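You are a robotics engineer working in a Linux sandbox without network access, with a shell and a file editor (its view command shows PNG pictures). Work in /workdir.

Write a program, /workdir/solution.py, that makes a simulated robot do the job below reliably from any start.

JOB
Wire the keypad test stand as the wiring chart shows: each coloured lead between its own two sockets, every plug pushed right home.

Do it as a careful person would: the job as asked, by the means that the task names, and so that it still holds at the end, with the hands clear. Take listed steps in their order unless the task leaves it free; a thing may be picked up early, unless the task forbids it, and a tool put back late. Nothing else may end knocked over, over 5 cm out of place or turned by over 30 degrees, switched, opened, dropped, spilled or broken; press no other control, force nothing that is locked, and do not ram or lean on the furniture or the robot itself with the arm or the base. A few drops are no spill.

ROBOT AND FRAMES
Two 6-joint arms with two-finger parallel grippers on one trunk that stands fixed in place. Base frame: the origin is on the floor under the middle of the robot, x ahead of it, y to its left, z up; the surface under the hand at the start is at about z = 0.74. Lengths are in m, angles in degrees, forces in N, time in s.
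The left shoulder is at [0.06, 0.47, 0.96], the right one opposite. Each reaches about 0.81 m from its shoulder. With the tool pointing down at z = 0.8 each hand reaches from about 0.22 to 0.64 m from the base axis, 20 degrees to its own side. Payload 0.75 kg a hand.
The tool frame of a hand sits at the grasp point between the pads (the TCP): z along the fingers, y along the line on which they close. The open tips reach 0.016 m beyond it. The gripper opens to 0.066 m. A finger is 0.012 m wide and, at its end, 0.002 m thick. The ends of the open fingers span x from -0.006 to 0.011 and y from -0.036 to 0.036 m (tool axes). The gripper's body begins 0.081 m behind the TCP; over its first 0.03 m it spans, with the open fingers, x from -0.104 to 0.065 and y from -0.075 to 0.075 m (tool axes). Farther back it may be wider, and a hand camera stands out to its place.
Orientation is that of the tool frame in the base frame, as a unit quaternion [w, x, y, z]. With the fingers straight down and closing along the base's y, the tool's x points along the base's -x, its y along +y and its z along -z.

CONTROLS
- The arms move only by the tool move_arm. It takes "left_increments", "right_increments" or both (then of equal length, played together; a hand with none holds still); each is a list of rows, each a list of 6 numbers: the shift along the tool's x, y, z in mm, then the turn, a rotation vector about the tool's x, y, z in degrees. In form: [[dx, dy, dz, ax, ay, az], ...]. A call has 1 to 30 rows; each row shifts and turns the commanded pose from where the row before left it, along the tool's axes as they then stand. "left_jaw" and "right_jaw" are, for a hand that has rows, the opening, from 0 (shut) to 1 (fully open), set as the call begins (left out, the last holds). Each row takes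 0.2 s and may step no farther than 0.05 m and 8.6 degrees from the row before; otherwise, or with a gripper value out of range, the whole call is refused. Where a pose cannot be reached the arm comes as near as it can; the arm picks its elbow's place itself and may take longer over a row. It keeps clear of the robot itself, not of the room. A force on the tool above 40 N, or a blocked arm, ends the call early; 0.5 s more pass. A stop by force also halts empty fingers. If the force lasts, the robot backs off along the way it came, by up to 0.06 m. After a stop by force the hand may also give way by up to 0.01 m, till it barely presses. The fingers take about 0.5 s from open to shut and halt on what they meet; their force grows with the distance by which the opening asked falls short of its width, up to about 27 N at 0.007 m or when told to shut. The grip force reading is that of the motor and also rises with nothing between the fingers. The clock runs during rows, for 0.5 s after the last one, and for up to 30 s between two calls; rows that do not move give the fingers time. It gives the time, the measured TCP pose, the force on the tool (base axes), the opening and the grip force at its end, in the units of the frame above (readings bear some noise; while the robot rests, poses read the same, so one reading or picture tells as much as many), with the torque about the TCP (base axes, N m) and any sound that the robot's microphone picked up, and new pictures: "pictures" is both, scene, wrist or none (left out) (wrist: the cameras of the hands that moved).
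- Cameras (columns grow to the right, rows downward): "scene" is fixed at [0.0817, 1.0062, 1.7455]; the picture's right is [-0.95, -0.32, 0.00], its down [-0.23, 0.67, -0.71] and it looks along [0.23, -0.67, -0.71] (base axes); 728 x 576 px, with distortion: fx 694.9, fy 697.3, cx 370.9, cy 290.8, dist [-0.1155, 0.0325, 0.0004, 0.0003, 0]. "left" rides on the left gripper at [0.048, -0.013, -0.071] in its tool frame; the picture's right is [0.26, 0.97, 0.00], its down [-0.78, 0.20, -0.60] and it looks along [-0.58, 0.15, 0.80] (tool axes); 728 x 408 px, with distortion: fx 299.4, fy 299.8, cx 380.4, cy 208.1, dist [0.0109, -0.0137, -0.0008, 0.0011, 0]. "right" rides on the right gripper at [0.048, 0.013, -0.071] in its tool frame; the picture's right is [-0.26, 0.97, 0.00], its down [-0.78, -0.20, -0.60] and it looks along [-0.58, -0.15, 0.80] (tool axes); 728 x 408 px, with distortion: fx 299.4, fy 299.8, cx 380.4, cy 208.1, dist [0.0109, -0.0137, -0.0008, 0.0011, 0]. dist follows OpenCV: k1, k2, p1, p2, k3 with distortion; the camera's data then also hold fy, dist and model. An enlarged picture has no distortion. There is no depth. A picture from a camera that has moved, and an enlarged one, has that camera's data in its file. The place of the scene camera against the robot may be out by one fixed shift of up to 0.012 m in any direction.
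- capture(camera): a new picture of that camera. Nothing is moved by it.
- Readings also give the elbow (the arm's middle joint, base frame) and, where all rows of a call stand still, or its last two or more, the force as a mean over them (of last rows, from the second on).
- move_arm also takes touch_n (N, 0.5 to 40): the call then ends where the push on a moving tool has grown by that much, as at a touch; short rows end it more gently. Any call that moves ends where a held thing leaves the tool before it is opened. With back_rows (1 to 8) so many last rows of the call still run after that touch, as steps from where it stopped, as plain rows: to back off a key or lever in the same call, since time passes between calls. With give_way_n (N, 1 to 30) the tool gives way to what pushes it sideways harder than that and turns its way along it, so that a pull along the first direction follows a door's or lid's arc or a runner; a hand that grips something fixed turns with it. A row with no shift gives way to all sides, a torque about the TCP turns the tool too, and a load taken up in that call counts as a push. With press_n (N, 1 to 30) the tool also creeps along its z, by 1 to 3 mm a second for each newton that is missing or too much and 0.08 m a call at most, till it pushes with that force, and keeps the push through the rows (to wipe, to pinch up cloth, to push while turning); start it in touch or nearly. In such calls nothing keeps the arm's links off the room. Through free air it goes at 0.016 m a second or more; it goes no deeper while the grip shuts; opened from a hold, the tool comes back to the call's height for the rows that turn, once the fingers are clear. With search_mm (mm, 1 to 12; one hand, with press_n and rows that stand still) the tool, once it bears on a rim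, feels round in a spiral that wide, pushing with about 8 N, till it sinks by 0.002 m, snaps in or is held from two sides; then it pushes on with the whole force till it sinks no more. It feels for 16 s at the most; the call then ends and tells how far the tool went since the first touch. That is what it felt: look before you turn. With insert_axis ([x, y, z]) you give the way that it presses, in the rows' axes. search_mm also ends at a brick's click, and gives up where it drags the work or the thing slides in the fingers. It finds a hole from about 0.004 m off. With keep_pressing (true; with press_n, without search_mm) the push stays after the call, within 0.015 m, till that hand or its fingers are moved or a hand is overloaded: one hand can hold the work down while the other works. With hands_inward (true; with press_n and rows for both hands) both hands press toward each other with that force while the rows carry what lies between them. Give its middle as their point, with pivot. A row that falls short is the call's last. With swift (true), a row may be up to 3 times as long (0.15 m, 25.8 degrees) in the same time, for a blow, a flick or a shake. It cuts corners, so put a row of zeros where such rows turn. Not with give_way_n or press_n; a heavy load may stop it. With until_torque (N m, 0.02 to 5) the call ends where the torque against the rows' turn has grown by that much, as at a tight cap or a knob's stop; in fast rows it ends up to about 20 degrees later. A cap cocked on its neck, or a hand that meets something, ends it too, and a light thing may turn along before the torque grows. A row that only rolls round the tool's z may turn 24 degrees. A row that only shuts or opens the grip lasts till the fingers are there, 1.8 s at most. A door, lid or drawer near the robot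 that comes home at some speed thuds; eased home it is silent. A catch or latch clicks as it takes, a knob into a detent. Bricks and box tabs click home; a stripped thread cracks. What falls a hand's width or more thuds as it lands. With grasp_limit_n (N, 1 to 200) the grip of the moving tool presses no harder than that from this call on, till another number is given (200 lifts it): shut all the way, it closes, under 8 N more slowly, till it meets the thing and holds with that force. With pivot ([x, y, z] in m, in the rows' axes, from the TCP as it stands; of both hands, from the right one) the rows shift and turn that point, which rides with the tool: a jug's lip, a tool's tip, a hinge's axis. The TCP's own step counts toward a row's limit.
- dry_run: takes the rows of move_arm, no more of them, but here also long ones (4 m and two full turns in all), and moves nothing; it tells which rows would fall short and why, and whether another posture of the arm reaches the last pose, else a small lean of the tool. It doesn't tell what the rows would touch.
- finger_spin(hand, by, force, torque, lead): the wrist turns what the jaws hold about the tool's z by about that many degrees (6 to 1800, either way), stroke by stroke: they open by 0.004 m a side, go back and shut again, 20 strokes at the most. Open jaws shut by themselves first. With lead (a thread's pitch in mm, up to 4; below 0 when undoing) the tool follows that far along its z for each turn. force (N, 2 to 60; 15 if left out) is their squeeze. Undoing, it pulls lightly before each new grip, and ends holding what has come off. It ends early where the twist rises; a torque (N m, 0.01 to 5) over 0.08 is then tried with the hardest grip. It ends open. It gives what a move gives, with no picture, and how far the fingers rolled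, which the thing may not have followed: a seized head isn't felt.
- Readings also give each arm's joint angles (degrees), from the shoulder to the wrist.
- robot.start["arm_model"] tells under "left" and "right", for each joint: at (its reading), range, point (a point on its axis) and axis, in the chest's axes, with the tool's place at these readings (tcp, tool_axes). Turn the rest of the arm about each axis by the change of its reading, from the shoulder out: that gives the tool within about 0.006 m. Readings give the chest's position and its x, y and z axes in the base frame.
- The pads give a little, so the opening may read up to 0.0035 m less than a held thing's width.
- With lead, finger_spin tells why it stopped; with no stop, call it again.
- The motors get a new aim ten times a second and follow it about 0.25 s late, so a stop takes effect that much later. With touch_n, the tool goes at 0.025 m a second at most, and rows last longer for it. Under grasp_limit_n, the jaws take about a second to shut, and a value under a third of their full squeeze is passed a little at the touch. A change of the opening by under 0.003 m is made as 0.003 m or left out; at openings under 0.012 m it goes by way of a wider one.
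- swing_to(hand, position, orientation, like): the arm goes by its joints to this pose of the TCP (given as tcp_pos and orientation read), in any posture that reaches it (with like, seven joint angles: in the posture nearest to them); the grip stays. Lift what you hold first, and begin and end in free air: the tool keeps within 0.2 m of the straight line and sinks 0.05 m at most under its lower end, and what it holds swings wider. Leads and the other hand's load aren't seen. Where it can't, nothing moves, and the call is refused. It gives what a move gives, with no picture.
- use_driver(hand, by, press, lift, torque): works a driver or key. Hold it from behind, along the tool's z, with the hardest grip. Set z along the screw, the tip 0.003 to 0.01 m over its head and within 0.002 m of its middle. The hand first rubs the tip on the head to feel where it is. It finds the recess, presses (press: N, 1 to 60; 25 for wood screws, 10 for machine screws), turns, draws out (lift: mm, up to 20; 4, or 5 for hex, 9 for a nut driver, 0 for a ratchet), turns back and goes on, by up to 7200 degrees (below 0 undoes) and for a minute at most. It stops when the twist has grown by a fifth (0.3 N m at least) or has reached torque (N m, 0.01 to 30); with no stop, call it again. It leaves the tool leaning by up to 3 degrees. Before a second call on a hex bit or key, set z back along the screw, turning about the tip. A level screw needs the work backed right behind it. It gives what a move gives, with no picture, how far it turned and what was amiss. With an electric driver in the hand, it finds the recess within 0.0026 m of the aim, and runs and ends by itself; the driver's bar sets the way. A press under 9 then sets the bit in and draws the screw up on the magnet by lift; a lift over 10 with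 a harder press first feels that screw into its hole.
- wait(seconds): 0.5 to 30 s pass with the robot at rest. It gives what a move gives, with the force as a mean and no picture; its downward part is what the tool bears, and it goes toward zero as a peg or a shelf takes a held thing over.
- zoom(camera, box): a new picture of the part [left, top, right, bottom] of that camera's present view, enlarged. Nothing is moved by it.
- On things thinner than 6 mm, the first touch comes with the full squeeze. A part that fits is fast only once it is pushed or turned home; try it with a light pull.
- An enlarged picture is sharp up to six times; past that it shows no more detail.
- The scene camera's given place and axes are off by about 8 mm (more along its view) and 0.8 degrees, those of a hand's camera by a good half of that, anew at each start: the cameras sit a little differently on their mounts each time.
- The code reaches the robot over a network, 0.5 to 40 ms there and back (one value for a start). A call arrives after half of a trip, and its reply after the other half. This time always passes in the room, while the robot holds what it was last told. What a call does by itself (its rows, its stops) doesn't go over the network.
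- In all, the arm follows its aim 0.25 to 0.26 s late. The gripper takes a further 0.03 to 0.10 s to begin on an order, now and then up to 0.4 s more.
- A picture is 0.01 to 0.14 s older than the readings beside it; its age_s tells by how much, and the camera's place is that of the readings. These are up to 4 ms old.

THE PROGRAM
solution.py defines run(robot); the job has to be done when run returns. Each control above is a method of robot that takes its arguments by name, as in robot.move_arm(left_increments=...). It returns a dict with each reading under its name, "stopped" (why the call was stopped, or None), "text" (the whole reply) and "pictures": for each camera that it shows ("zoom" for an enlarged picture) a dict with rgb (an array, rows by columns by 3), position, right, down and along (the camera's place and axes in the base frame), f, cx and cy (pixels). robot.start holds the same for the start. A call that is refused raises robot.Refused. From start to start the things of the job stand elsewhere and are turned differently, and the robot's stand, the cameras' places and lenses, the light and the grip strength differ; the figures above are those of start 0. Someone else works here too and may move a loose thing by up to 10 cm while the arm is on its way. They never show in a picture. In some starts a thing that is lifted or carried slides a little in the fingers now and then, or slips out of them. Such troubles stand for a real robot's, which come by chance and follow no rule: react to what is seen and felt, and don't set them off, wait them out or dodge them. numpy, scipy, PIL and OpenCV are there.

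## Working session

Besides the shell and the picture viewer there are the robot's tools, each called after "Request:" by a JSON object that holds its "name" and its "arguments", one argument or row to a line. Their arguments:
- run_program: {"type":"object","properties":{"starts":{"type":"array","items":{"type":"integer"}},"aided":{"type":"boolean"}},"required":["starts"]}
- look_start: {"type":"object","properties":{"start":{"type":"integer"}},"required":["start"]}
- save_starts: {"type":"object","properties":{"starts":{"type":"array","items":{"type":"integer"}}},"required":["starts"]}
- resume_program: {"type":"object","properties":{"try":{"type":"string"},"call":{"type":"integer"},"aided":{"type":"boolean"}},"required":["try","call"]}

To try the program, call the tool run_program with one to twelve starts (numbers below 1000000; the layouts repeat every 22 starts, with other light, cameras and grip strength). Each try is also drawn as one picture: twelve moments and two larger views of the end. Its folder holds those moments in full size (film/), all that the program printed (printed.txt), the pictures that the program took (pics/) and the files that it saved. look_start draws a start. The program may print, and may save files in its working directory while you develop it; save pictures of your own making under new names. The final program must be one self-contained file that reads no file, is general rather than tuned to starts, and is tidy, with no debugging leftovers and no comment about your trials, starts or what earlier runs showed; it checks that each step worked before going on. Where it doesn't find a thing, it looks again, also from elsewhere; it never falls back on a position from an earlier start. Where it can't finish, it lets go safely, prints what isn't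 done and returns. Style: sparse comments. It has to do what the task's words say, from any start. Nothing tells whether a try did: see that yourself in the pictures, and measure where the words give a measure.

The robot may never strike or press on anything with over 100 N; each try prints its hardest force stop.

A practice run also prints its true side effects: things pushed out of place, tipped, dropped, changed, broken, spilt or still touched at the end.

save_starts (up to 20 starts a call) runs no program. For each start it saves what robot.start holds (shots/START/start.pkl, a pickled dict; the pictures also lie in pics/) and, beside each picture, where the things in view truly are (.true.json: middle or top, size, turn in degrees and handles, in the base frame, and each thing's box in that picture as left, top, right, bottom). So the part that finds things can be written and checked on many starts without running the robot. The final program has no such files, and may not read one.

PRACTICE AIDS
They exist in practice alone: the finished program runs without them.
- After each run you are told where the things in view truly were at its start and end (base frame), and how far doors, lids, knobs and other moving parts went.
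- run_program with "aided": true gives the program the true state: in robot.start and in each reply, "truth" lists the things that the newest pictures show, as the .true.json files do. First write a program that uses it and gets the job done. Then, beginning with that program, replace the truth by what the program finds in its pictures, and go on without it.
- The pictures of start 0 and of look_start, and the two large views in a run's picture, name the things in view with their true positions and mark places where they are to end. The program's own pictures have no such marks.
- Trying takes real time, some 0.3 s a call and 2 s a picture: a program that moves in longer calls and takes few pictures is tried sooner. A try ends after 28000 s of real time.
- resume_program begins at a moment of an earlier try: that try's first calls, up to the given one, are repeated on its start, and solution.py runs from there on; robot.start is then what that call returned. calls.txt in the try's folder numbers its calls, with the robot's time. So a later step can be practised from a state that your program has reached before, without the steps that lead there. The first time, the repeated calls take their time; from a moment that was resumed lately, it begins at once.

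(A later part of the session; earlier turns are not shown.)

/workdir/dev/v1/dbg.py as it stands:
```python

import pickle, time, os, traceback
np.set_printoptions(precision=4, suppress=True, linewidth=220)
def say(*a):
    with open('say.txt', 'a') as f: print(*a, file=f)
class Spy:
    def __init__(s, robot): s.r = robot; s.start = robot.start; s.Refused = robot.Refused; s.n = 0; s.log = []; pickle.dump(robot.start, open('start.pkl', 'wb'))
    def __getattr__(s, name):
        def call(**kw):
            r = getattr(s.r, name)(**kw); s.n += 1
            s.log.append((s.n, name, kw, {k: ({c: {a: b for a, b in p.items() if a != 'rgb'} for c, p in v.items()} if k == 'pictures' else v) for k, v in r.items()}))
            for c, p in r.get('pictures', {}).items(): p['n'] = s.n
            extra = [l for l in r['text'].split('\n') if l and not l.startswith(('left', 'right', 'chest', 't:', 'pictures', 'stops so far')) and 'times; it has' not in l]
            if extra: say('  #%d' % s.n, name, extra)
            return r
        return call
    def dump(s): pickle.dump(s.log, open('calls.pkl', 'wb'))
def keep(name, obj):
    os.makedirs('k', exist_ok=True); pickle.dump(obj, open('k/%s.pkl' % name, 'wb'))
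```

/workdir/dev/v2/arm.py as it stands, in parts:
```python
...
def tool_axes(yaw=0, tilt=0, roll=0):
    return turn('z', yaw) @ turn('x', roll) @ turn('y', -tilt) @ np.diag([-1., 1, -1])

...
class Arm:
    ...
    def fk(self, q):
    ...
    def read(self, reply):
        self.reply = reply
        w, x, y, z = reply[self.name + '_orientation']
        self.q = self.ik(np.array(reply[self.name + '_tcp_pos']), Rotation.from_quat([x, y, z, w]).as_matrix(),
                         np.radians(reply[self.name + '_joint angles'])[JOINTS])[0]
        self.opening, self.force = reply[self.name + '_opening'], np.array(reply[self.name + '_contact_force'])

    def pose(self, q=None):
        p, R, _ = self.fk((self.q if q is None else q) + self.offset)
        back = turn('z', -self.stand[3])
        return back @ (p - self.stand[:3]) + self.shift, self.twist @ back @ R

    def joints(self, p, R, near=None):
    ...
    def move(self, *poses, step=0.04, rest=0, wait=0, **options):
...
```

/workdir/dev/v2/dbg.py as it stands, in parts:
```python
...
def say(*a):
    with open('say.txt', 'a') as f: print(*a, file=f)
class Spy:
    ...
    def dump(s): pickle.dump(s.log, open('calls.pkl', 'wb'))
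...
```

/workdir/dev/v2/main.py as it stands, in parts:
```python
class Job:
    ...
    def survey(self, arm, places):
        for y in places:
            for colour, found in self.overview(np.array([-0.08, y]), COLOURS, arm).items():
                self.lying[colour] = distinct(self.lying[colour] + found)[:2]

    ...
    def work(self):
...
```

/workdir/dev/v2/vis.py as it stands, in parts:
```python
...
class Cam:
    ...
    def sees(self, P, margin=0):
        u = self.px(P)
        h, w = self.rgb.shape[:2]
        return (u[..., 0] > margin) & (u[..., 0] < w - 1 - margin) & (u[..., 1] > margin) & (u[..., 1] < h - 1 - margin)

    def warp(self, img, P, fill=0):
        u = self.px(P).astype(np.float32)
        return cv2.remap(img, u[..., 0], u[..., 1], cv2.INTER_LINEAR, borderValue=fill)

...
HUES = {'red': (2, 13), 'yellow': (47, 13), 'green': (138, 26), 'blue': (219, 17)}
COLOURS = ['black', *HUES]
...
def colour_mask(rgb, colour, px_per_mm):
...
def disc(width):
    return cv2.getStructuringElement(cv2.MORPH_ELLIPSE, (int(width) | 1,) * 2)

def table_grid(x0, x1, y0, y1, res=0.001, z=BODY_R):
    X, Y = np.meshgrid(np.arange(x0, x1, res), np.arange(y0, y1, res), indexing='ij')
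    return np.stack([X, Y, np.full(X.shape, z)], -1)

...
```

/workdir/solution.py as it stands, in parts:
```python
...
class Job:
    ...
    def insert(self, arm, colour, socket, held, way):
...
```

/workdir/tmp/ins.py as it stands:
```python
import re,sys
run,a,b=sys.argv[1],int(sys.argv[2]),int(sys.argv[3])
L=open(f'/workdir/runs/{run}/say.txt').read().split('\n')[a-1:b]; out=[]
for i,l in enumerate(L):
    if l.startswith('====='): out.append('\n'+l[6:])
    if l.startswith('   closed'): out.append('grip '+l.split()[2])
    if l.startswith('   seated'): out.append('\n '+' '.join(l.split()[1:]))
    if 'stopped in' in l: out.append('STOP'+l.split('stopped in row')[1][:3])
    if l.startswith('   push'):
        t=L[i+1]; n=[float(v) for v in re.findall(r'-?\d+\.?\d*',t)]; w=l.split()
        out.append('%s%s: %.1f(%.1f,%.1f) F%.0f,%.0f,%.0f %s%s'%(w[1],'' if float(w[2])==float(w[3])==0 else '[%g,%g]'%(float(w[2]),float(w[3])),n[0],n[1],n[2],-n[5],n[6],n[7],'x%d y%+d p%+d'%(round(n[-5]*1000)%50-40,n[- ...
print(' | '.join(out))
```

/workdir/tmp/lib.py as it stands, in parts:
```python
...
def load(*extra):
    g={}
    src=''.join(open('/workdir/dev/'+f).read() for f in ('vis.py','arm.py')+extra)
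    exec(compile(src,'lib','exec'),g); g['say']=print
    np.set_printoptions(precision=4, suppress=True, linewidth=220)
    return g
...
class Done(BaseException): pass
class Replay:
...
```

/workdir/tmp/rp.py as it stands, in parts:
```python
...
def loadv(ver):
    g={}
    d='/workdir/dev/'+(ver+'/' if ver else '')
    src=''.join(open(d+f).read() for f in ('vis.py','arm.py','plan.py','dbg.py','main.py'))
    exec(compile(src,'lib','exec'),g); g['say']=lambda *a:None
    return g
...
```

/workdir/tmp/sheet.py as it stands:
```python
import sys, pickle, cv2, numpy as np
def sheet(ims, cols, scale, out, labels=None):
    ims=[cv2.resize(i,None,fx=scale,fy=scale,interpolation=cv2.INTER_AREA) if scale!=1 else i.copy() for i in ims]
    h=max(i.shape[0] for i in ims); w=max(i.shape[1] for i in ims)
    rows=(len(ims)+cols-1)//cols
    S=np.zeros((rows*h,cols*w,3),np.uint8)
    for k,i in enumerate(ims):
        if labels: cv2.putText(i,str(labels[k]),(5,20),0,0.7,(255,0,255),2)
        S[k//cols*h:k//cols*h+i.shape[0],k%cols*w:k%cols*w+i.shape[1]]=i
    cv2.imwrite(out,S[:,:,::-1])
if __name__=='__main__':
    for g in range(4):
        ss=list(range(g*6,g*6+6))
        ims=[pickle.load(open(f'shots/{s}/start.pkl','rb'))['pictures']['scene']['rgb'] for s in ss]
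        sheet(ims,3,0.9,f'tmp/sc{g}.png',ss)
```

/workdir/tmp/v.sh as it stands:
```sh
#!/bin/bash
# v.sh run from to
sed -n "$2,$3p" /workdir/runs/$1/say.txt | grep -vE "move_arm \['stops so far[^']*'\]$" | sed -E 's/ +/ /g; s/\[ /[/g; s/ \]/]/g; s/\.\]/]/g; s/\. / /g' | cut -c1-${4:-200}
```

```bash
cd /workdir; tmp/v.sh 014_start9 205 240 170 | grep -vE "^(left|right) "; echo; tmp/v.sh 014_start9 383 430 170 | grep -vE "^(left|right) "
```

```text
 shift [0 0 0.4] 0.53 13
 held [-14.681 0 17.2879] [-0.9353 -0 0.3537] -> [-16.3977 -0.1499 18.7061] [-0.9447 -0.0096 0.3278] 84 0.85
 tip [-18.4 1.6 -1.6] [0.3 1.6] F [-3.6 3.2 0.6] [([0.457, 0.003, 0.774], -90.0, 91)]
 shift [0 -8.8 -9.6] 0.46 0
 held [-16.3977 -0.1499 18.7061] [-0.9447 -0.0096 0.3278] -> [-16.5044 -0.1806 18.8333] [-0.9462 -0.0117 0.3233] 85 0.86
 tip [-19.8 3.4 2.7] [0.4 -0.1] F [-0.4 0.2 -1] [([0.456, 0.005, 0.779], -89.0, 89)]
 shift [0 -0.4 0.4] 0.65 44
 held [-16.5044 -0.1806 18.8333] [-0.9462 -0.0117 0.3233] -> [-16.3761 -0.1343 18.6465] [-0.9448 -0.0085 0.3276] 89 0.90
 tip [-19.5 -2.1 4.6] [0.5 -0.4] F [-3 3.4 0.3] [([0.456, -0.001, 0.781], -89.0, 89)]
 shift [0 0.6 -0.2] 0.62 37
 held [-16.3761 -0.1343 18.6465] [-0.9448 -0.0085 0.3276] -> [-16.3214 -0.0997 18.6625] [-0.9443 -0.0078 0.3289] 89 0.90
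 tip [-11 -0.7 -0.7] [0.1 -0.3] F [-3.4 4.2 1] [([0.465, 0.0, 0.775], -89.0, 89)]
 tip [-2.1 0.2 -0.8] [0.1 -0.2] F [-3.8 3.4 0] [([0.474, 0.001, 0.775], -89.0, 90)]
 tip [-3.2 1.1 -5.5] [-0.1 -0] F [3.3 -4.4 -1.2] [([0.473, 0.002, 0.771], -90.0, 90)]
 tip [-1.3 -1.1 0.6] [-0.1 -0.1] F [-0.5 0.3 -1.6] [([0.475, 0.0, 0.777], -90.0, 90)]
 tip [0.6 -0.6 1.6] [-0.1 -0.1] F [-4.3 3.8 0.1] [([0.477, 0.0, 0.778], -90.0, 90)]
 push 5 0 0 t 145.1
 tip [0.8 -0.4 1.4] [-0.4 -0.2] F [-8 0 -4.9] [([0.477, 0.001, 0.778], -90.0, 89)]
 push 10 0 0 t 145.8
 tip [1 -0.5 1.3] [-0.4 -0.2] F [-13 -2 -5.6] [([0.477, 0.001, 0.778], -90.0, 89)]
 shift [0 0.4 0] 0.59 26
 held [-16.3214 -0.0997 18.6625] [-0.9443 -0.0078 0.3289] -> [-16.4113 -0.0905 18.82] [-0.9441 -0.0081 0.3296] 88 0.89
 tip [-19.4 0.2 5.3] [0.4 0.3] F [-2.8 2.9 0.1] [([0.457, 0.001, 0.781], -89.0, 90)]

 shift [0 -0.4 -1.2] 0.61 29
 held [-15.3814 0 15.6] [-0.9588 -0 0.2842] -> [-16.0017 0.0065 15.7523] [-0.9644 -0.002 0.2644] 79 0.90
 tip [-19.4 0.9 0.2] [0.1 1.3] F [-2.5 0.6 1.2] [([0.458, 0.319, 0.776], -90.0, 92)]
 shift [0 -0.4 -1.2] 0.54 16
 held [-16.0017 0.0065 15.7523] [-0.9644 -0.002 0.2644] -> [-15.959 0.0246 15.6924] [-0.964 -0.001 0.2659] 78 0.89
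 tip [-19.8 2.9 2.8] [-0 0.1] F [-2.8 0.3 0.3] [([0.458, 0.321, 0.779], -90.0, 91)]
 shift [0 -0.4 -1.2] 0.77 73
 held [-15.959 0.0246 15.6924] [-0.964 -0.001 0.2659] -> [-16.0268 0.0303 15.7668] [-0.9647 -0.0006 0.2632] 78 0.90
 tip [-20.6 -4.2 4.4] [0.7 0.4] F [-2.5 0.9 -0.2] [([0.457, 0.313, 0.779], -90.0, 91)]
 shift [0 -0.2 -0.2] 0.69 46
 held [-16.0268 0.0303 15.7668] [-0.9647 -0.0006 0.2632] -> [-15.9893 0.0406 15.704] [-0.9642 0.0002 0.2651] 75 0.85
 tip [-9.6 -0.5 -1.5] [0.4 -0.2] F [-1.8 0.9 0.4] [([0.468, 0.317, 0.773], -91.0, 90)]
 tip [-2.7 0.2 0.8] [0.2 0] F [-2.9 0.3 1.4] [([0.475, 0.318, 0.775], -91.0, 90)]
 tip [-2 0.1 0.2] [0.2 0] F [-2.7 0.4 0.2] [([0.476, 0.318, 0.775], -91.0, 90)]
 tip [-0.7 -0.3 -1.7] [-0.5 -0.9] F [-9.2 1.4 5.8] [([0.477, 0.318, 0.774], -91.0, 91)]
 push 5 0 0 t 265.2
 tip [-0.5 -0.5 -1.9] [-0.8 -0.9] F [-11.3 0.2 4] [([0.477, 0.318, 0.774], -91.0, 92)]
 push 10 0 0 t 265.9
 tip [-0.3 -0.6 -1.8] [-0.8 -0.8] F [-13.8 -1 3.3] [([0.477, 0.318, 0.774], -91.0, 92)]
 shift [0 0 0] 0.66 41
 held [-15.9893 0.0406 15.704] [-0.9642 0.0002 0.2651] -> [-16.1212 0.1219 14.8425] [-0.9746 0.0035 0.224] 77 0.88
 tip [-20.6 -0.5 4.9] [1 2.6] F [-2.8 0.2 0.5] [([0.458, 0.317, 0.778], -90.0, 93)]
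 shift [0 -0.2 -0.2] 0.66 44
 held [-16.1212 0.1219 14.8425] [-0.9746 0.0035 0.224] -> [-16.1413 0.103 14.8509] [-0.975 0.003 0.2223] 75 0.86
 tip [-8.3 0.1 -0.1] [0.3 0.2] F [-2 0.7 1.2] [([0.47, 0.318, 0.775], -91.0, 90)]
 tip [-3.8 0.5 1] [0.2 0.4] F [-2 -0.3 -0.1] [([0.474, 0.318, 0.775], -91.0, 90)]
 tip [-1.9 0 -0.3] [-0.4 -0.1] F [-3.5 0.3 0.9] [([0.476, 0.318, 0.774], -92.0, 90)]
 tip [-1.2 -0.5 -0.9] [-0.2 -0.8] F [-9.4 1.2 5.9] [([0.477, 0.317, 0.774], -92.0, 90)]
 push 5 0 0 t 274.7
 tip [-0.7 -0.5 -0.9] [-0 -0.7] F [-12.7 -0.1 3.2] [([0.477, 0.318, 0.774], -91.0, 91)]
 push 10 0 0 t 275.5
 tip [-0.4 -0.4 -0.9] [-0.1 -0.8] F [-16.3 0.7 3.5] [([0.478, 0.318, 0.775], -92.0, 91)]
```

```bash
cd /workdir; python tmp/ins.py 014_start3 100 349 | cut -c1-760; python tmp/ins.py 014_start14 99 210| cut -c1-760; python tmp/ins.py 014_start9 526 605 | cut -c1-760;  python tmp/ins.py 014_start15 165 226 | cut -c1-760; python tmp/ins.py 014_start15 289 359 | cut -c1-760
```

```text
red [0] call 48 | grip 33.3 | 5: 2.5(0.2,0.1) F6,1,-8 x-12 y+0 p-2 | 10: 3.8(0.3,1.3) F11,-1,-7 x-10 y+1 p-5 | 15: 4.4(0.2,1.9) F14,0,-7 x-10 y+1 p-5 | 19: 5.3(0.3,2.2) F18,-2,-7 x-9 y+2 p-6 | 21: 5.7(0.4,2.5) F24,-0,-6 x-9 y+2 p-7 | 21[0,-1]: 6.8(0.0,2.6) F23,1,-1 x-8 y+2 p-7 | 21[-1,0]: 6.8(0.1,2.6) F25,2,-4 x-8 y+2 p-7 | 21[0,1]: 6.8(-0.1,2.6) F26,1,-8 x-8 y+2 p-7 | 21[1,0]: 6.9(-0.2,2.5) F24,-4,-4 x-8 y+2 p-7 | 24: 6.9(-0.0,2.5) F29,-1,-6 x-8 y+2 p-7 | 24[0,-1]: 6.9(-0.1,2.4) F29,0,-2 x-8 y+2 p-7 | 24[-1,0]: 6.9(-0.0,2.5) F28,2,-4 x-8 y+2 p-7 | 24[0,1]: 7.0(-0.1,2.4) F30,-1,-8 x-8 y+2 p-7 | 24[1,0]: 7.0(-0.1,2.3) F29,-6,-5 x-8 y+2 p-7 | 27: 7.0(-0.1,2.4) F32,-1,-7 x-8 y+2 p-7 | 27[0,-1.5]: 7.1(-0.0,2.3) F31,0,1 x-8 y+2 p-7 | 27[-1.5,0]: 7.1(0.3,2
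 0 red left 15 122 0.92 [-8.5 0.7 -3.2] [0.999 0.012 0.033] gap 8.6 0.50 call 90 | 5: 5.2(-0.5,0.4) F11,-0,1 x-7 y-2 p+3 | 10: 5.5(-0.5,0.2) F15,-1,1 x-6 y-2 p+3 | 15: 6.6(-0.6,0.4) F20,-1,0 x-5 y-2 p+3 | 19: 7.6(-0.7,0.7) F23,-3,0 x-5 y-1 p+2 | 21: 8.8(-0.7,0.9) F26,-3,0 x-4 y-1 p+2 | 21[0,-1]: 9.0(-0.8,0.5) F31,-0,9 x-4 y-1 p+2 | 21[-1,0]: 12.5(-1.3,1.2) F20,-0,-5 x0 y-1 p+2 SNAP | 
green [2, 4] call 102 | grip 32.7 | 5: 1.5(0.2,0.2) F3,-1,-3 x-12 y-1 p+0 | 10: 3.1(0.2,0.7) F5,-2,-7 x-10 y-1 p-1 | 15: 4.1(0.1,1.4) F12,-2,-7 x-9 y-2 p-2 | 19: 5.7(0.3,2.7) F15,-4,-6 x-8 y-2 p-5 | 21: 5.8(0.1,2.8) F17,-2,-3 x-8 y-2 p-5 | 21[0,-1]: 6.5(0.2,2.7) F18,-3,-2 x-7 y-2 p-6 | 21[-1,0]: 6.4(0.4,2.7) F20,2,-7 x-7 y-2 p-6 | 21[0,1]: 6.6(0.2,2.6) F20,-2,-10 x-7 y-1 p-6 | 21[1,0]: 6.6(-0.0,2.5) F18,-5,-6 x-7 y-1 p-6 | 24: 6.7(0.1,2.6) F22,-3,-7 x-7 y-1 p-6 | 24[0,-1]: 6.7(0.1,2.5) F23,-1,-0 x-7 y-1 p-6 | 24[-1,0]: 6.7(0.2,2.5) F25,3,-2 x-7 y-1 p-6 | 24[0,1]: 6.8(0.0,2.4) F23,-1,-6 x-7 y-1 p-6 | 24[1,0]: 6.9(0.1,2.4) F23,-6,-4 x-7 y-1 p-6 | 27: 6.9(0.0,2.4) F26,-2,-6 x-7 y-1 p-6 | 27[0,-1.5]: 6.9(-0.1,2.5) F22,-4,-0 x-7 y-1 p-6 | 27[-1.5,0]: 6.8(
 2 green left 15 113 0.90 [-7.9 0.1 -1.8] [0.999 0.052 0.014] gap 8.0 0.45 call 145 | 5: 6.7(-0.4,-0.2) F14,1,6 x-6 y+0 p+3 | 10: 7.3(-0.3,-0.4) F16,1,2 x-6 y+0 p+3 | 15: 8.3(-0.5,-0.2) F19,0,1 x-5 y+0 p+3 | 19: 13.4(-0.2,2.5) F20,-1,-3 x0 y+0 p-2 SNAP | 
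green [4] call 154 | grip 32.6 | 5: 1.0(-0.1,-1.3) F3,-0,2 x-13 y+0 p+0 | 10: 4.2(-0.8,-0.3) F3,-5,-6 x-9 y+0 p+0 | 15: 6.2(-0.5,-0.5) F11,-5,-5 x-7 y-1 p+0 | 19: 8.2(-0.7,0.1) F15,-5,-7 x-5 y-1 p-1 | 21: 8.7(-0.4,-0.2) F19,-4,-4 x-5 y-2 p-1 | 21[0,-1]: 9.6(-0.3,-0.0) F20,-3,-1 x-4 y-2 p-1 | 21[-1,0]: 9.8(-0.3,0.0) F20,0,-5 x-4 y-2 p-1 | 21[0,1]: 9.8(-0.3,0.0) F20,-4,-12 x-4 y-2 p-1 | 21[1,0]: 10.1(-0.4,-0.1) F22,-7,-5 x-4 y-2 p-2 | 24: 10.4(-0.6,-0.1) F20,-5,-7 x-3 y-2 p-2 | 24[0,-1]: 11.2(-0.6,-0.0) F21,-5,-1 x-3 y-2 p-2 | 24[-1,0]: 11.6(-0.6,0.1) F20,-3,-6 x-2 y-1 p-2 | 24[0,1]: 11.9(-0.7,-0.0) F26,-3,-10 x-2 y-1 p-2 | 24[1,0]: 12.2(-0.9,-0.1) F23,-6,-4 x-2 y-2 p-2 | 27: 13.1(-0.9,0.3) F24,-5,-5 x-1 y-2 p-2 SNAP | 
yellow [7, 8] call 185

red [0] call 48 | grip 33.0 | 5: 4.9(0.5,-0.0) F7,2,-1 x-9 y-1 p-2 | 10: 7.7(0.9,0.4) F10,2,-4 x-6 y+0 p-2 | 15: 8.8(0.8,0.6) F19,3,-2 x-5 y+0 p-3 | 19: 9.6(1.0,0.2) F23,3,-2 x-4 y+0 p-3 | 21: 10.1(0.9,0.1) F26,3,-2 x-4 y+0 p-3 | 21[0,-1]: 12.5(0.8,0.1) F22,1,1 x-2 y+0 p-2 | 21[-1,0]: 12.9(0.8,0.2) F24,4,-5 x-1 y+0 p-2 | 21[0,1]: 13.0(0.8,0.0) F26,2,-9 x-1 y+0 p-2 | 21[1,0]: 13.1(0.9,0.0) F25,1,-4 x-1 y+0 p-2 | 24: 13.1(0.8,0.1) F28,3,-6 x-1 y+0 p-2 | 24[0,-1]: 13.2(0.8,0.0) F27,3,0 x-1 y+0 p-2 | 24[-1,0]: 13.6(0.8,0.1) F24,3,-6 x-1 y+0 p-2 SNAP | 
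green [2, 4] call 76 | grip 33.1 | 5: 4.0(0.4,-0.0) F6,2,-1 x-10 y-1 p-2 | 10: 6.8(0.7,0.4) F10,2,-3 x-7 y-1 p-2 | 15: 8.0(0.5,0.3) F16,3,-3 x-6 y-1 p-3 | 19: 8.4(0.9,0.4) F22,-0,-3 x-6 y-1 p-3 | 21: 8.9(1.0,0.5) F25,2,-3 x-5 y-1 p-4 | 21[0,-1]: 10.1(0.9,0.3) F24,1,2 x-5 y-1 p-3 | 21[-1,0]: 10.1(0.8,0.4) F24,5,-2 x-5 y-1 p-3 | 21[0,1]: 10.2(0.9,0.3) F27,3,-7 x-5 y-1 p-3 | 21[1,0]: 10.3(0.8,0.2) F26,0,-0 x-5 y-1 p-3 | 24: 10.4(0.8,0.2) F30,3,-2 x-5 y-1 p-3 | 24[0,-1]: 11.4(0.7,-0.2) F26,3,2 x-4 y-1 p-2 | 24[-1,0]: 11.6(0.7,-0.1) F29,5,-4 x-4 y-1 p-2 | 24[0,1]: 11.6(0.8,-0.0) F29,2,-8 x-4 y-1 p-2 | 24[1,0]: 11.7(0.8,-0.1) F28,0,-3 x-3 y-1 p-2 | 27: 12.5(0.7,0.2) F27,-0,-7 x-3 y-1 p-3 | 27[0,-1.5]: 16.0(0.5,0.0) F25,-1,-2 x0 y-1 p-2 SNAP | 
green [4] call 107

black [1, 5] call 287 | grip 33.1 | 5: -0.6(-0.3,-0.5) F11,1,3 x-13 y-1 p+2 | 10: 2.7(-0.4,1.0) F11,-1,-4 x-9 y-2 p+2 | 5: 1.8(-0.6,0.6) F5,0,-4 x-10 y-1 p+3 | 10: 3.9(-0.7,0.6) F9,-0,-2 x-8 y-1 p+3 | 15: 5.6(-1.0,0.7) F16,1,-0 x-6 y-1 p+3 | 19: 7.1(-1.1,0.9) F22,1,-1 x-5 y-2 p+2 | 21: 8.2(-0.9,1.4) F27,1,0 x-4 y-2 p+1 | 21[0,-1]: 8.5(-0.8,1.1) F28,2,8 x-4 y-1 p+2 | 21[-1,0]: 8.7(-0.9,1.0) F26,2,1 x-4 y-1 p+2 | 21[0,1]: 8.8(-1.4,0.7) F26,1,-3 x-4 y-1 p+2 | 21[1,0]: 9.1(-1.4,0.8) F27,-3,2 x-3 y-2 p+2 | 24: 9.2(-1.4,0.9) F31,-0,-0 x-3 y-2 p+2 | 24[0,-1]: 9.3(-1.4,0.8) F30,0,7 x-3 y-2 p+1 | 24[-1,0]: 12.3(-1.1,1.9) F20,-0,-4 x0 y-1 p+0 SNAP | 
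black [5] call 330

green [4] call 86 | grip 33.4 | 5: 5.2(-0.1,-0.0) F7,-1,-2 x-10 y-1 p-4 | 10: 6.2(-0.1,0.7) F13,1,-1 x-9 y-1 p-5 | 15: 8.7(0.1,0.3) F20,2,-1 x-6 y-2 p-5 | 19: 8.9(0.2,0.2) F28,3,0 x-6 y-2 p-5 | 21: 9.0(0.1,-0.1) F32,3,-0 x-6 y-2 p-5 | 21[0,-1]: 10.8(0.2,-0.7) F26,2,2 x-5 y-1 p-4 | 21[-1,0]: 11.0(0.2,-0.6) F25,3,-3 x-5 y-1 p-4 | 21[0,1]: 11.1(0.1,-0.7) F28,1,-5 x-5 y-1 p-4 | 21[1,0]: 11.2(0.2,-0.8) F28,-1,-1 x-5 y-1 p-4 | 24: 11.2(0.1,-0.7) F34,3,-4 x-5 y-1 p-4 | 24[0,-1]: 15.4(0.5,-0.8) F22,-2,-3 x-1 y-1 p-2 | 24[-1,0]: 16.6(0.3,-1.0) F29,5,-7 x0 y-1 p-2 SNAP | 
red [0, 3] call 119

red [3] call 155 | grip 32.9 | 5: 4.3(-0.1,-0.2) F4,-1,-2 x-10 y+0 p-2 | 10: 7.3(-0.0,-0.4) F10,0,-2 x-7 y+1 p-2 | 15: 8.5(0.1,0.0) F18,2,-3 x-6 y+1 p-3 | 19: 9.3(-0.1,0.1) F24,1,-0 x-5 y+1 p-3 | 21: 9.6(-0.3,0.0) F24,0,-2 x-5 y+1 p-3 | 21[0,-1]: 10.7(0.0,-0.3) F26,1,3 x-4 y+1 p-3 | 21[-1,0]: 10.6(-0.0,-0.2) F27,4,-4 x-4 y+1 p-3 | 21[0,1]: 10.7(0.0,-0.3) F26,0,-5 x-4 y+1 p-3 | 21[1,0]: 10.7(-0.0,-0.4) F27,-1,-2 x-4 y+1 p-3 | 24: 10.7(0.1,-0.3) F28,-0,-4 x-4 y+1 p-3 | 24[0,-1]: 11.4(-0.1,-0.5) F27,-0,1 x-4 y+1 p-3 | 24[-1,0]: 12.3(-0.3,-0.4) F25,1,-4 x-2 y+1 p-2 | 24[0,1]: 12.3(-0.2,-0.4) F28,-0,-9 x-2 y+1 p-2 | 24[1,0]: 12.5(-0.2,-0.6) F26,-3,-4 x-2 y+1 p-2 | 27: 12.6(-0.1,-0.5) F27,-2,-5 x-2 y+1 p-2 | 27[0,-1.5]: 15.5(-0.1,-0.5) F30,1,2 x0 y+1 p-2 S
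black [1, 5] call 193
```

```bash
cd /workdir; cat > tmp/k1.py <<'E'
import pickle,glob,numpy as np
np.set_printoptions(precision=2,suppress=True,linewidth=200)
K=np.array([70,160,230,50,110,50.])
for run in ('014_start3','014_start0'):
    L=pickle.load(open(f'/workdir/runs/{run}/flex.pkl','rb')); seen=set()
    for e in L:
        J=e['J']; Ji=np.linalg.inv(J); Kc=Ji.T@np.diag(K)@Ji
        if e['force']==0 and (e['socket'],e['arm']) not in seen:
            seen.add((e['socket'],e['arm'])); print(run,e['socket'],e['arm'],np.degrees(e['q']).round(),'per mm x:',Kc[:,0]/1000*[1,1,1,1000,1000,1000], 'trans-only K',np.linalg.inv((J@np.diag(1/K)@J.T)[:3,:3])[:,0]/1000)
    D=[]
    for e in L:
        J=e['J']; w=-np.linalg.solve(J.T,K*(e['aim']-e['q'])); D.append(np.r_[e['force'],e['F'],w[:3]-e['F']])
    D=np.array(D)
    for f in (0,5,10,15,19,21):
        d=D[D[:,0]==f]; print(f,len(d),'F',d[:,1:4].mean(0),'model-read',d[:,4:].mean(0),d[:,4:].std(0))
E
python tmp/k1.py
```

```text
014_start3 3 left [29. 40. 84. -6. 45. 37.] per mm x: [   6.97   -3.85    0.05  795.72 1632.48  111.38] trans-only K [ 1.51 -0.68 -0.86]
014_start3 0 left [ 12.  32. 100.  -0.  36.  16.] per mm x: [   6.33   -1.32    0.02  233.43 1497.47   -3.46] trans-only K [ 1.66 -0.3  -1.02]
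014_start3 2 left [22. 35. 94. -4. 39. 29.] per mm x: [   6.38   -2.51    0.05  481.87 1521.98   33.08] trans-only K [ 1.59 -0.52 -0.94]
014_start3 4 left [ 34.  43.  79. -10.  46.  45.] per mm x: [   7.     -4.67    0.06  956.96 1621.96  204.25] trans-only K [ 1.5  -0.79 -0.83]
014_start3 8 left [46. 57. 54. -4. 39. 57.] per mm x: [  11.31  -11.74   -0.24 2149.22 2292.73   31.03] trans-only K [ 1.74 -1.66 -0.93]
014_start3 1 left [17. 33. 98. -3. 35. 23.] per mm x: [   6.27   -1.82    0.02  310.63 1494.99  -12.42] trans-only K [ 1.68 -0.42 -1.01]
014_start3 5 left [37. 50. 65. -5. 57. 42.] per mm x: [   9.78   -7.49    0.25 1606.81 2191.65  269.89] trans-only K [ 1.41 -0.87 -0.74]
014_start3 7 left [ 50.  53.  66. -41.  45.  81.] per mm x: [   6.3    -7.31   -0.35 1263.39 1263.34  801.71] trans-only K [ 1.68 -1.32 -0.86]
014_start3 6 left [ 41.  52.  61. -10.  55.  50.] per mm x: [   9.79   -8.84    0.15 1827.95 2139.06  474.22] trans-only K [ 1.44 -1.01 -0.75]
0 10 F [-5.57  3.22  1.4 ] model-read [-13.3    7.7   -0.06] [8.28 5.42 2.32]
5 15 F [-8.95  1.29 -0.27] model-read [-1.3   6.54  1.33] [14.96 12.43  2.46]
10 15 F [-12.41   0.14  -2.23] model-read [-3.62  7.66  2.97] [15.77 12.48  2.55]
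15 14 F [-17.91   0.31  -2.45] model-read [-3.96  7.85  3.87] [18.74 15.12  2.17]
19 14 F [-20.04  -0.38  -3.09] model-read [-9.04  7.64  4.65] [17.34 17.02  2.64]
21 11 F [-19.84   0.18  -2.34] model-read [-12.98  10.48   3.68] [11.69 10.39  2.54]
014_start0 3 left [ 40.  38.  89. -16.  43.  51.] per mm x: [   5.14   -3.77    0.07  778.01 1249.86  110.62] trans-only K [ 1.27 -0.72 -0.78]
014_start0 0 left [ 23.  27. 110. -11.  30.  30.] per mm x: [   5.1    -1.56    0.05  211.7  1283.61  -57.69] trans-only K [ 1.54 -0.41 -1.05]
014_start0 2 left [ 33.  32. 100. -15.  36.  44.] per mm x: [   4.99   -2.64    0.06  484.06 1270.45    6.69] trans-only K [ 1.41 -0.61 -0.91]
014_start0 4 left [ 44.  43.  80. -15.  48.  54.] per mm x: [   5.7    -4.87    0.06 1030.91 1342.31  160.22] trans-only K [ 1.21 -0.8  -0.73]
014_start0 1 left [ 29.  29. 106. -15.  31.  40.] per mm x: [   4.98   -2.05    0.05  310.16 1298.71  -39.06] trans-only K [ 1.48 -0.51 -1.  ]
014_start0 5 left [ 47.  49.  68. -14.  55.  55.] per mm x: [   7.03   -6.92    0.1  1478.69 1593.01  270.41] trans-only K [ 1.17 -0.89 -0.67]
014_start0 8 right [ 48.  49.  68. -16.  52.  57.] per mm x: [    6.33     6.88    -0.03 -1413.4   1419.28  -377.04] trans-only K [ 1.21  0.97 -0.7 ]
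014_start0 7 right [51. 54. 58. -9. 49. 58.] per mm x: [    8.03     9.63     0.03 -1937.39  1749.38  -282.39] trans-only K [ 1.24  1.21 -0.72]
014_start0 6 right [ 56.  59.  50. -23.  49.  70.] per mm x: [    9.07    13.28    -0.3  -2444.04  1803.46  -910.48] trans-only K [ 1.35  1.45 -0.76]
014_start0 9 right [ 44.  45.  75. -10.  51.  49.] per mm x: [    6.       5.5      0.05 -1164.99  1394.6   -188.09] trans-only K [ 1.2   0.86 -0.71]
0 11 F [-5.33 -0.16  1.98] model-read [-7.1  -0.75  0.87] [ 7.05 10.44  1.  ]
5 13 F [-8.03 -0.38 -1.05] model-read [ 3.3  -1.21  3.71] [11.67 15.67  1.76]
10 13 F [-11.95  -0.78  -1.84] model-read [1.54 1.58 4.11] [10.68 13.51  2.05]
15 12 F [-17.92  -1.57  -0.76] model-read [-4.93 -3.81  3.75] [10.17 12.21  1.18]
19 11 F [-20.37  -0.89  -1.92] model-read [-3.19 -6.03  4.88] [8.87 9.84 2.15]
21 3 F [-16.8   -2.2   -1.57] model-read [-11.39 -13.06   2.89] [10.42 11.35  3.4 ]
```

```bash
cd /workdir; cp solution.py tmp/solution_v2.py; cat > tmp/t_swing.py <<'E'
def run(robot):
    robot = Spy(robot)
    stand = np.array([0.556, 0.135, 0.74, 0])
    arm = Arm(robot, 'right', stand)
    try:
        A = np.array([-0.13, -0.19, 0.2]), tool_axes(0, 0)
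        B = np.array([-0.1, -0.3, 0.08]), tool_axes(10, 20)
        arm.move(A); arm.move(B)
        arm.move((np.array([-0.1007, -0.05, 0.2126]), tool_axes(0, -15)))
        arm.slack[:] = 0
        arm.move(A); arm.slack[:] = 0; arm.move(B); arm.slack[:] = 0
        q = arm.joints(*A)[0]
        p, R, _ = arm.fk(q)
        x, y, z, w = Rotation.from_matrix(R).as_quat()
        r = robot.swing_to(hand='right', position=p.tolist(), orientation=[w, x, y, z], like=np.insert(np.degrees(q), 2, 0).tolist())
        say(r['text'])
        arm.read(r); arm.aim = arm.sent = q
        say('after swing', (arm.pose()[0] - A[0]) * 1000, np.degrees(arm.q - q))
        arm.move(B); arm.move(A); arm.move(B)
    except Exception:
        say(traceback.format_exc())
E
cat dev/vis.py dev/arm.py dev/plan.py dev/dbg.py tmp/t_swing.py > solution.py
```

```text
(no output)
```

Request:
{"name": "run_program", "arguments": {
  "starts": [15],
  "aided": true
}}

```text
start 15: the program ran to its end; ended at 14 s after 9 calls; force stops 0; side effects: none; picture: runs/015_start15/film.png
truly, at the start (base frame, m): black test lead middle [0.487, 0.468, 0.743]; black plug middle [0.575, 0.54, 0.746], turned -74.0 degrees; black plug middle [0.6, 0.453, 0.746], turned -74.0 degrees; red test lead middle [0.318, 0.201, 0.744]; red plug middle [0.432, 0.218, 0.746], turned -104.0 degrees; red plug middle [0.407, 0.131, 0.747], turned -104.0 degrees; green test lead middle [0.384, 0.132, 0.743]; green plug middle [0.492, 0.167, 0.746], turned -95.0 degrees; green plug middle [0.485, 0.078, 0.746], turned -95.0 degrees; yellow test lead middle [0.351, -0.03, 0.743]; yellow plug middle [0.452, 0.022, 0.746], turned -86.0 degrees; yellow plug middle [0.459, -0.068, 0.746],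 turned -86.0 degrees; blue test lead middle [0.361, -0.158, 0.743]; blue plug middle [0.472, -0.134, 0.746], turned -101.0 degrees; blue plug middle [0.455, -0.222, 0.746], turned -101.0 degrees; red test weight middle [0.38, 0.625, 0.748], turned -90.0 degrees
truly, at the end (base frame, m): black test lead middle [0.487, 0.468, 0.743]; black plug middle [0.575, 0.54, 0.746], turned -74.0 degrees; black plug middle [0.6, 0.453, 0.746], turned -74.0 degrees; red test lead middle [0.318, 0.201, 0.744]; red plug middle [0.432, 0.218, 0.746], turned -104.0 degrees; red plug middle [0.407, 0.131, 0.747], turned -104.0 degrees; green test lead middle [0.384, 0.132, 0.743]; green plug middle [0.492, 0.167, 0.746], turned -95.0 degrees; green plug middle [0.485, 0.078, 0.746], turned -95.0 degrees; yellow test lead middle [0.351, -0.03, 0.743]; yellow plug middle [0.452, 0.022, 0.746], turned -86.0 degrees; yellow plug middle [0.459, -0.068, 0.746], turned -86.0 degrees; blue test lead middle [0.361, -0.158, 0.743]; blue plug middle [0.472, -0.134, 0.746], turned -101.0 degrees; blue plug middle [0.455, -0.222, 0.746], turned -101.0 degrees; red test weight middle [0.38, 0.625, 0.748], turned -90.0 degrees
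```

```bash
cd /workdir; cp tmp/solution_v2.py solution.py; cat runs/015_start15/say.txt | sed -E 's/ +/ /g' | grep -v "^chest\|^left" | cut -c1-200
```

```text
right t 1.2 move 3 q [48. 45. 43. 0. 92. 49.] mm [ 0.2 -0.8 -0.1] F [-5.1 -3.8 -1.6] open 0.0659
right t 2.7 move 5 q [ 42. 31. 96. -17. 38. 44.] mm [-0.8 2. -3.1] F [ 2.8 2.3 -1.4] open 0.0659
UNREACHABLE right [-0.1007 -0.05 0.2126] 0.13504584589118884
right t 5.1 move 9 q [ 51. 61. 18. 9. 110. 53.] mm [ -72.8 -103.5 -39.3] F [0.8 0.8 0.3] open 0.0659
right t 6.4 move 4 q [49. 46. 44. 0. 92. 49.] mm [-2.7 0.9 -7.4] F [ 3.4 3.2 -0.2] open 0.0659
right t 8.0 move 5 q [ 42. 31. 97. -16. 38. 45.] mm [-1.7 1.9 -2.2] F [ 2. 3.1 -2.1] open 0.0659
t: 9.7
right_tcp_pos: [0.4258, -0.0597, 0.9294]
right_orientation: [-0.006, 0.001, 1.0, -0.009]
right_contact_force: [-4.1, -5.1, -1.1]
right_moment: [-0.01, -0.04, 0.0]
right_opening: 0.0659
right_grasp_force: 0.1
right_joint angles: [48.3, 45.0, 0.0, 45.2, -0.1, 91.1, 48.3]
right_elbow: [0.2288, -0.2799, 1.1299]
after swing [ -0.2001 -4.7 -10.5999] [-0.2464 0.1683 1.723 -0.1704 -0.6636 -0.1334]
right t 11.2 move 5 q [ 42. 32. 97. -17. 37. 45.] mm [ -5.5 -4.4 -14.5] F [ 2.8 2.1 -1.6] open 0.0659
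right t 12.7 move 5 q [49. 46. 44. -0. 91. 48.] mm [ 0.7 -2.3 -10.8] F [-4.6 -4.2 -1.1] open 0.0659
right t 14.2 move 5 q [ 42. 31. 97. -17. 38. 44.] mm [-3.8 -3.8 -7.2] F [ 2.7 3.1 -2.4] open 0.0659
```

```bash
cd /workdir; ls -d runs/01[1-4]*; cat > tmp/sv.py <<'E'
import sys; sys.path.insert(0,'/workdir/tmp')
from rp import *
from multiprocessing import Pool
def one(a):
    run,ver=a
    g=loadv(ver); r=Replay(run); r.dump=lambda:None; out=[]
    f=g['find_plugs']
    def w(cam,colour,grid,usable):
        if colour=='black':
            out.append(dict(pic=cam.pic,R=cam.R,p=cam.p,grid=(grid[0,0],grid[-1,-1]),usable=usable.astype(np.uint8)))
            if len(out)==6: raise Done()
        return f(cam,colour,grid,usable)
    g['find_plugs']=w
    try: g['Job'](r).work()
    except Done: pass
    except Exception as e: print(run,e)
    return run,out
if __name__=='__main__':
    runs=[(os.path.basename(d),'v1' if '013_' in d else 'v2') for d in sorted(glob.glob('/workdir/runs/01[34]_*'))]
    with Pool(4) as p: res=dict(p.map(one,runs))
    pickle.dump(res,open('/workdir/tmp/survey.pkl','wb')); print({k:len(v) for k,v in res.items()})
E
nproc; time python tmp/sv.py
```

```text
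runs/011_start7
runs/012_start7
runs/013_start0
runs/013_start14
runs/013_start15
runs/013_start7
runs/014_start0
runs/014_start14
runs/014_start15
runs/014_start3
runs/014_start5
runs/014_start9
2
{'013_start0': 6, '013_start14': 6, '013_start15': 6, '013_start7': 6, '014_start0': 6, '014_start14': 6, '014_start15': 6, '014_start3': 6, '014_start5': 6, '014_start9': 6}
real	0m44.664s
user	1m22.564s
sys	0m4.786s
```

```bash
cd /workdir; cat > tmp/ly.py <<'E'
import sys; sys.path.insert(0,'/workdir/tmp')
from lib import *
g=load(); globals().update({k:v for k,v in g.items() if not k.startswith('__')})
def crossings(cam, grid, usable):
    top = cam.warp(cam.rgb, grid)
    known = cam.sees(grid, 1) & (cam.warp(usable, grid) > 0.5)
    top[~known] = 0
    masks = {c: (colour_mask(top, c, 1) > 0.5) & known for c in HUES}
    masks['black'] = (colour_mask(top, 'black', 0.4) > 0.9) & (np.ptp(top, axis=2) < 16) & known
    masks = {c: cv2.morphologyEx(m.astype(np.uint8), cv2.MORPH_OPEN, np.ones((2,2),np.uint8)) for c, m in masks.items()}
    bridged = {c: cv2.morphologyEx(m, cv2.MORPH_CLOSE, disc(41)) for c, m in masks.items()}
    return {(a, b): int((masks[a] & bridged[b] & ~masks[b]).sum()) for a in COLOURS for b in COLOURS if a != b},top,masks
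S=pickle.load(open('tmp/survey.pkl','rb')); ims=[]
for run,views in S.items():
    tot={}
    for k,v in enumerate(views):
        cam=Cam(v['pic'],v['R'],v['p']); a,b=v['grid']; grid=table_grid(a[0],0.05,a[1],b[1])
        e,top,masks=crossings(cam,grid,v['usable'].astype(np.float32))
        for p,n in e.items(): tot[p]=tot.get(p,0)+n
        if run in sys.argv[1:] and k in (1,4,5):
            o=np.zeros_like(top)
            for c,col in zip(COLOURS,[(255,255,255),(255,0,0),(255,255,0),(0,255,0),(0,0,255)]): o[masks[c]>0]=col
            ims.append(cv2.resize(np.vstack([top[::-1,::-1],o[::-1,::-1]]),(520,740)))
    print(run,{a[:3]+'>'+b[:3]:n for (a,b),n in tot.items() if n>3})
if ims: cv2.imwrite('tmp/o.png',np.hstack(ims)[:,:,::-1])
E
python tmp/ly.py 014_start3
```

```text
013_start0 {'bla>yel': 12, 'yel>bla': 29, 'yel>blu': 16}
013_start14 {'bla>red': 4, 'yel>bla': 358}
013_start15 {}
013_start7 {'yel>bla': 6, 'blu>yel': 45}
014_start0 {'bla>yel': 4, 'yel>bla': 10, 'yel>blu': 18, 'gre>bla': 274}
014_start14 {'red>bla': 15, 'gre>bla': 4}
014_start15 {'bla>red': 4, 'bla>blu': 193, 'red>bla': 12, 'blu>bla': 46}
014_start3 {'bla>blu': 6, 'red>bla': 468, 'yel>bla': 10}
014_start5 {'gre>bla': 306}
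014_start9 {'red>bla': 5}
```

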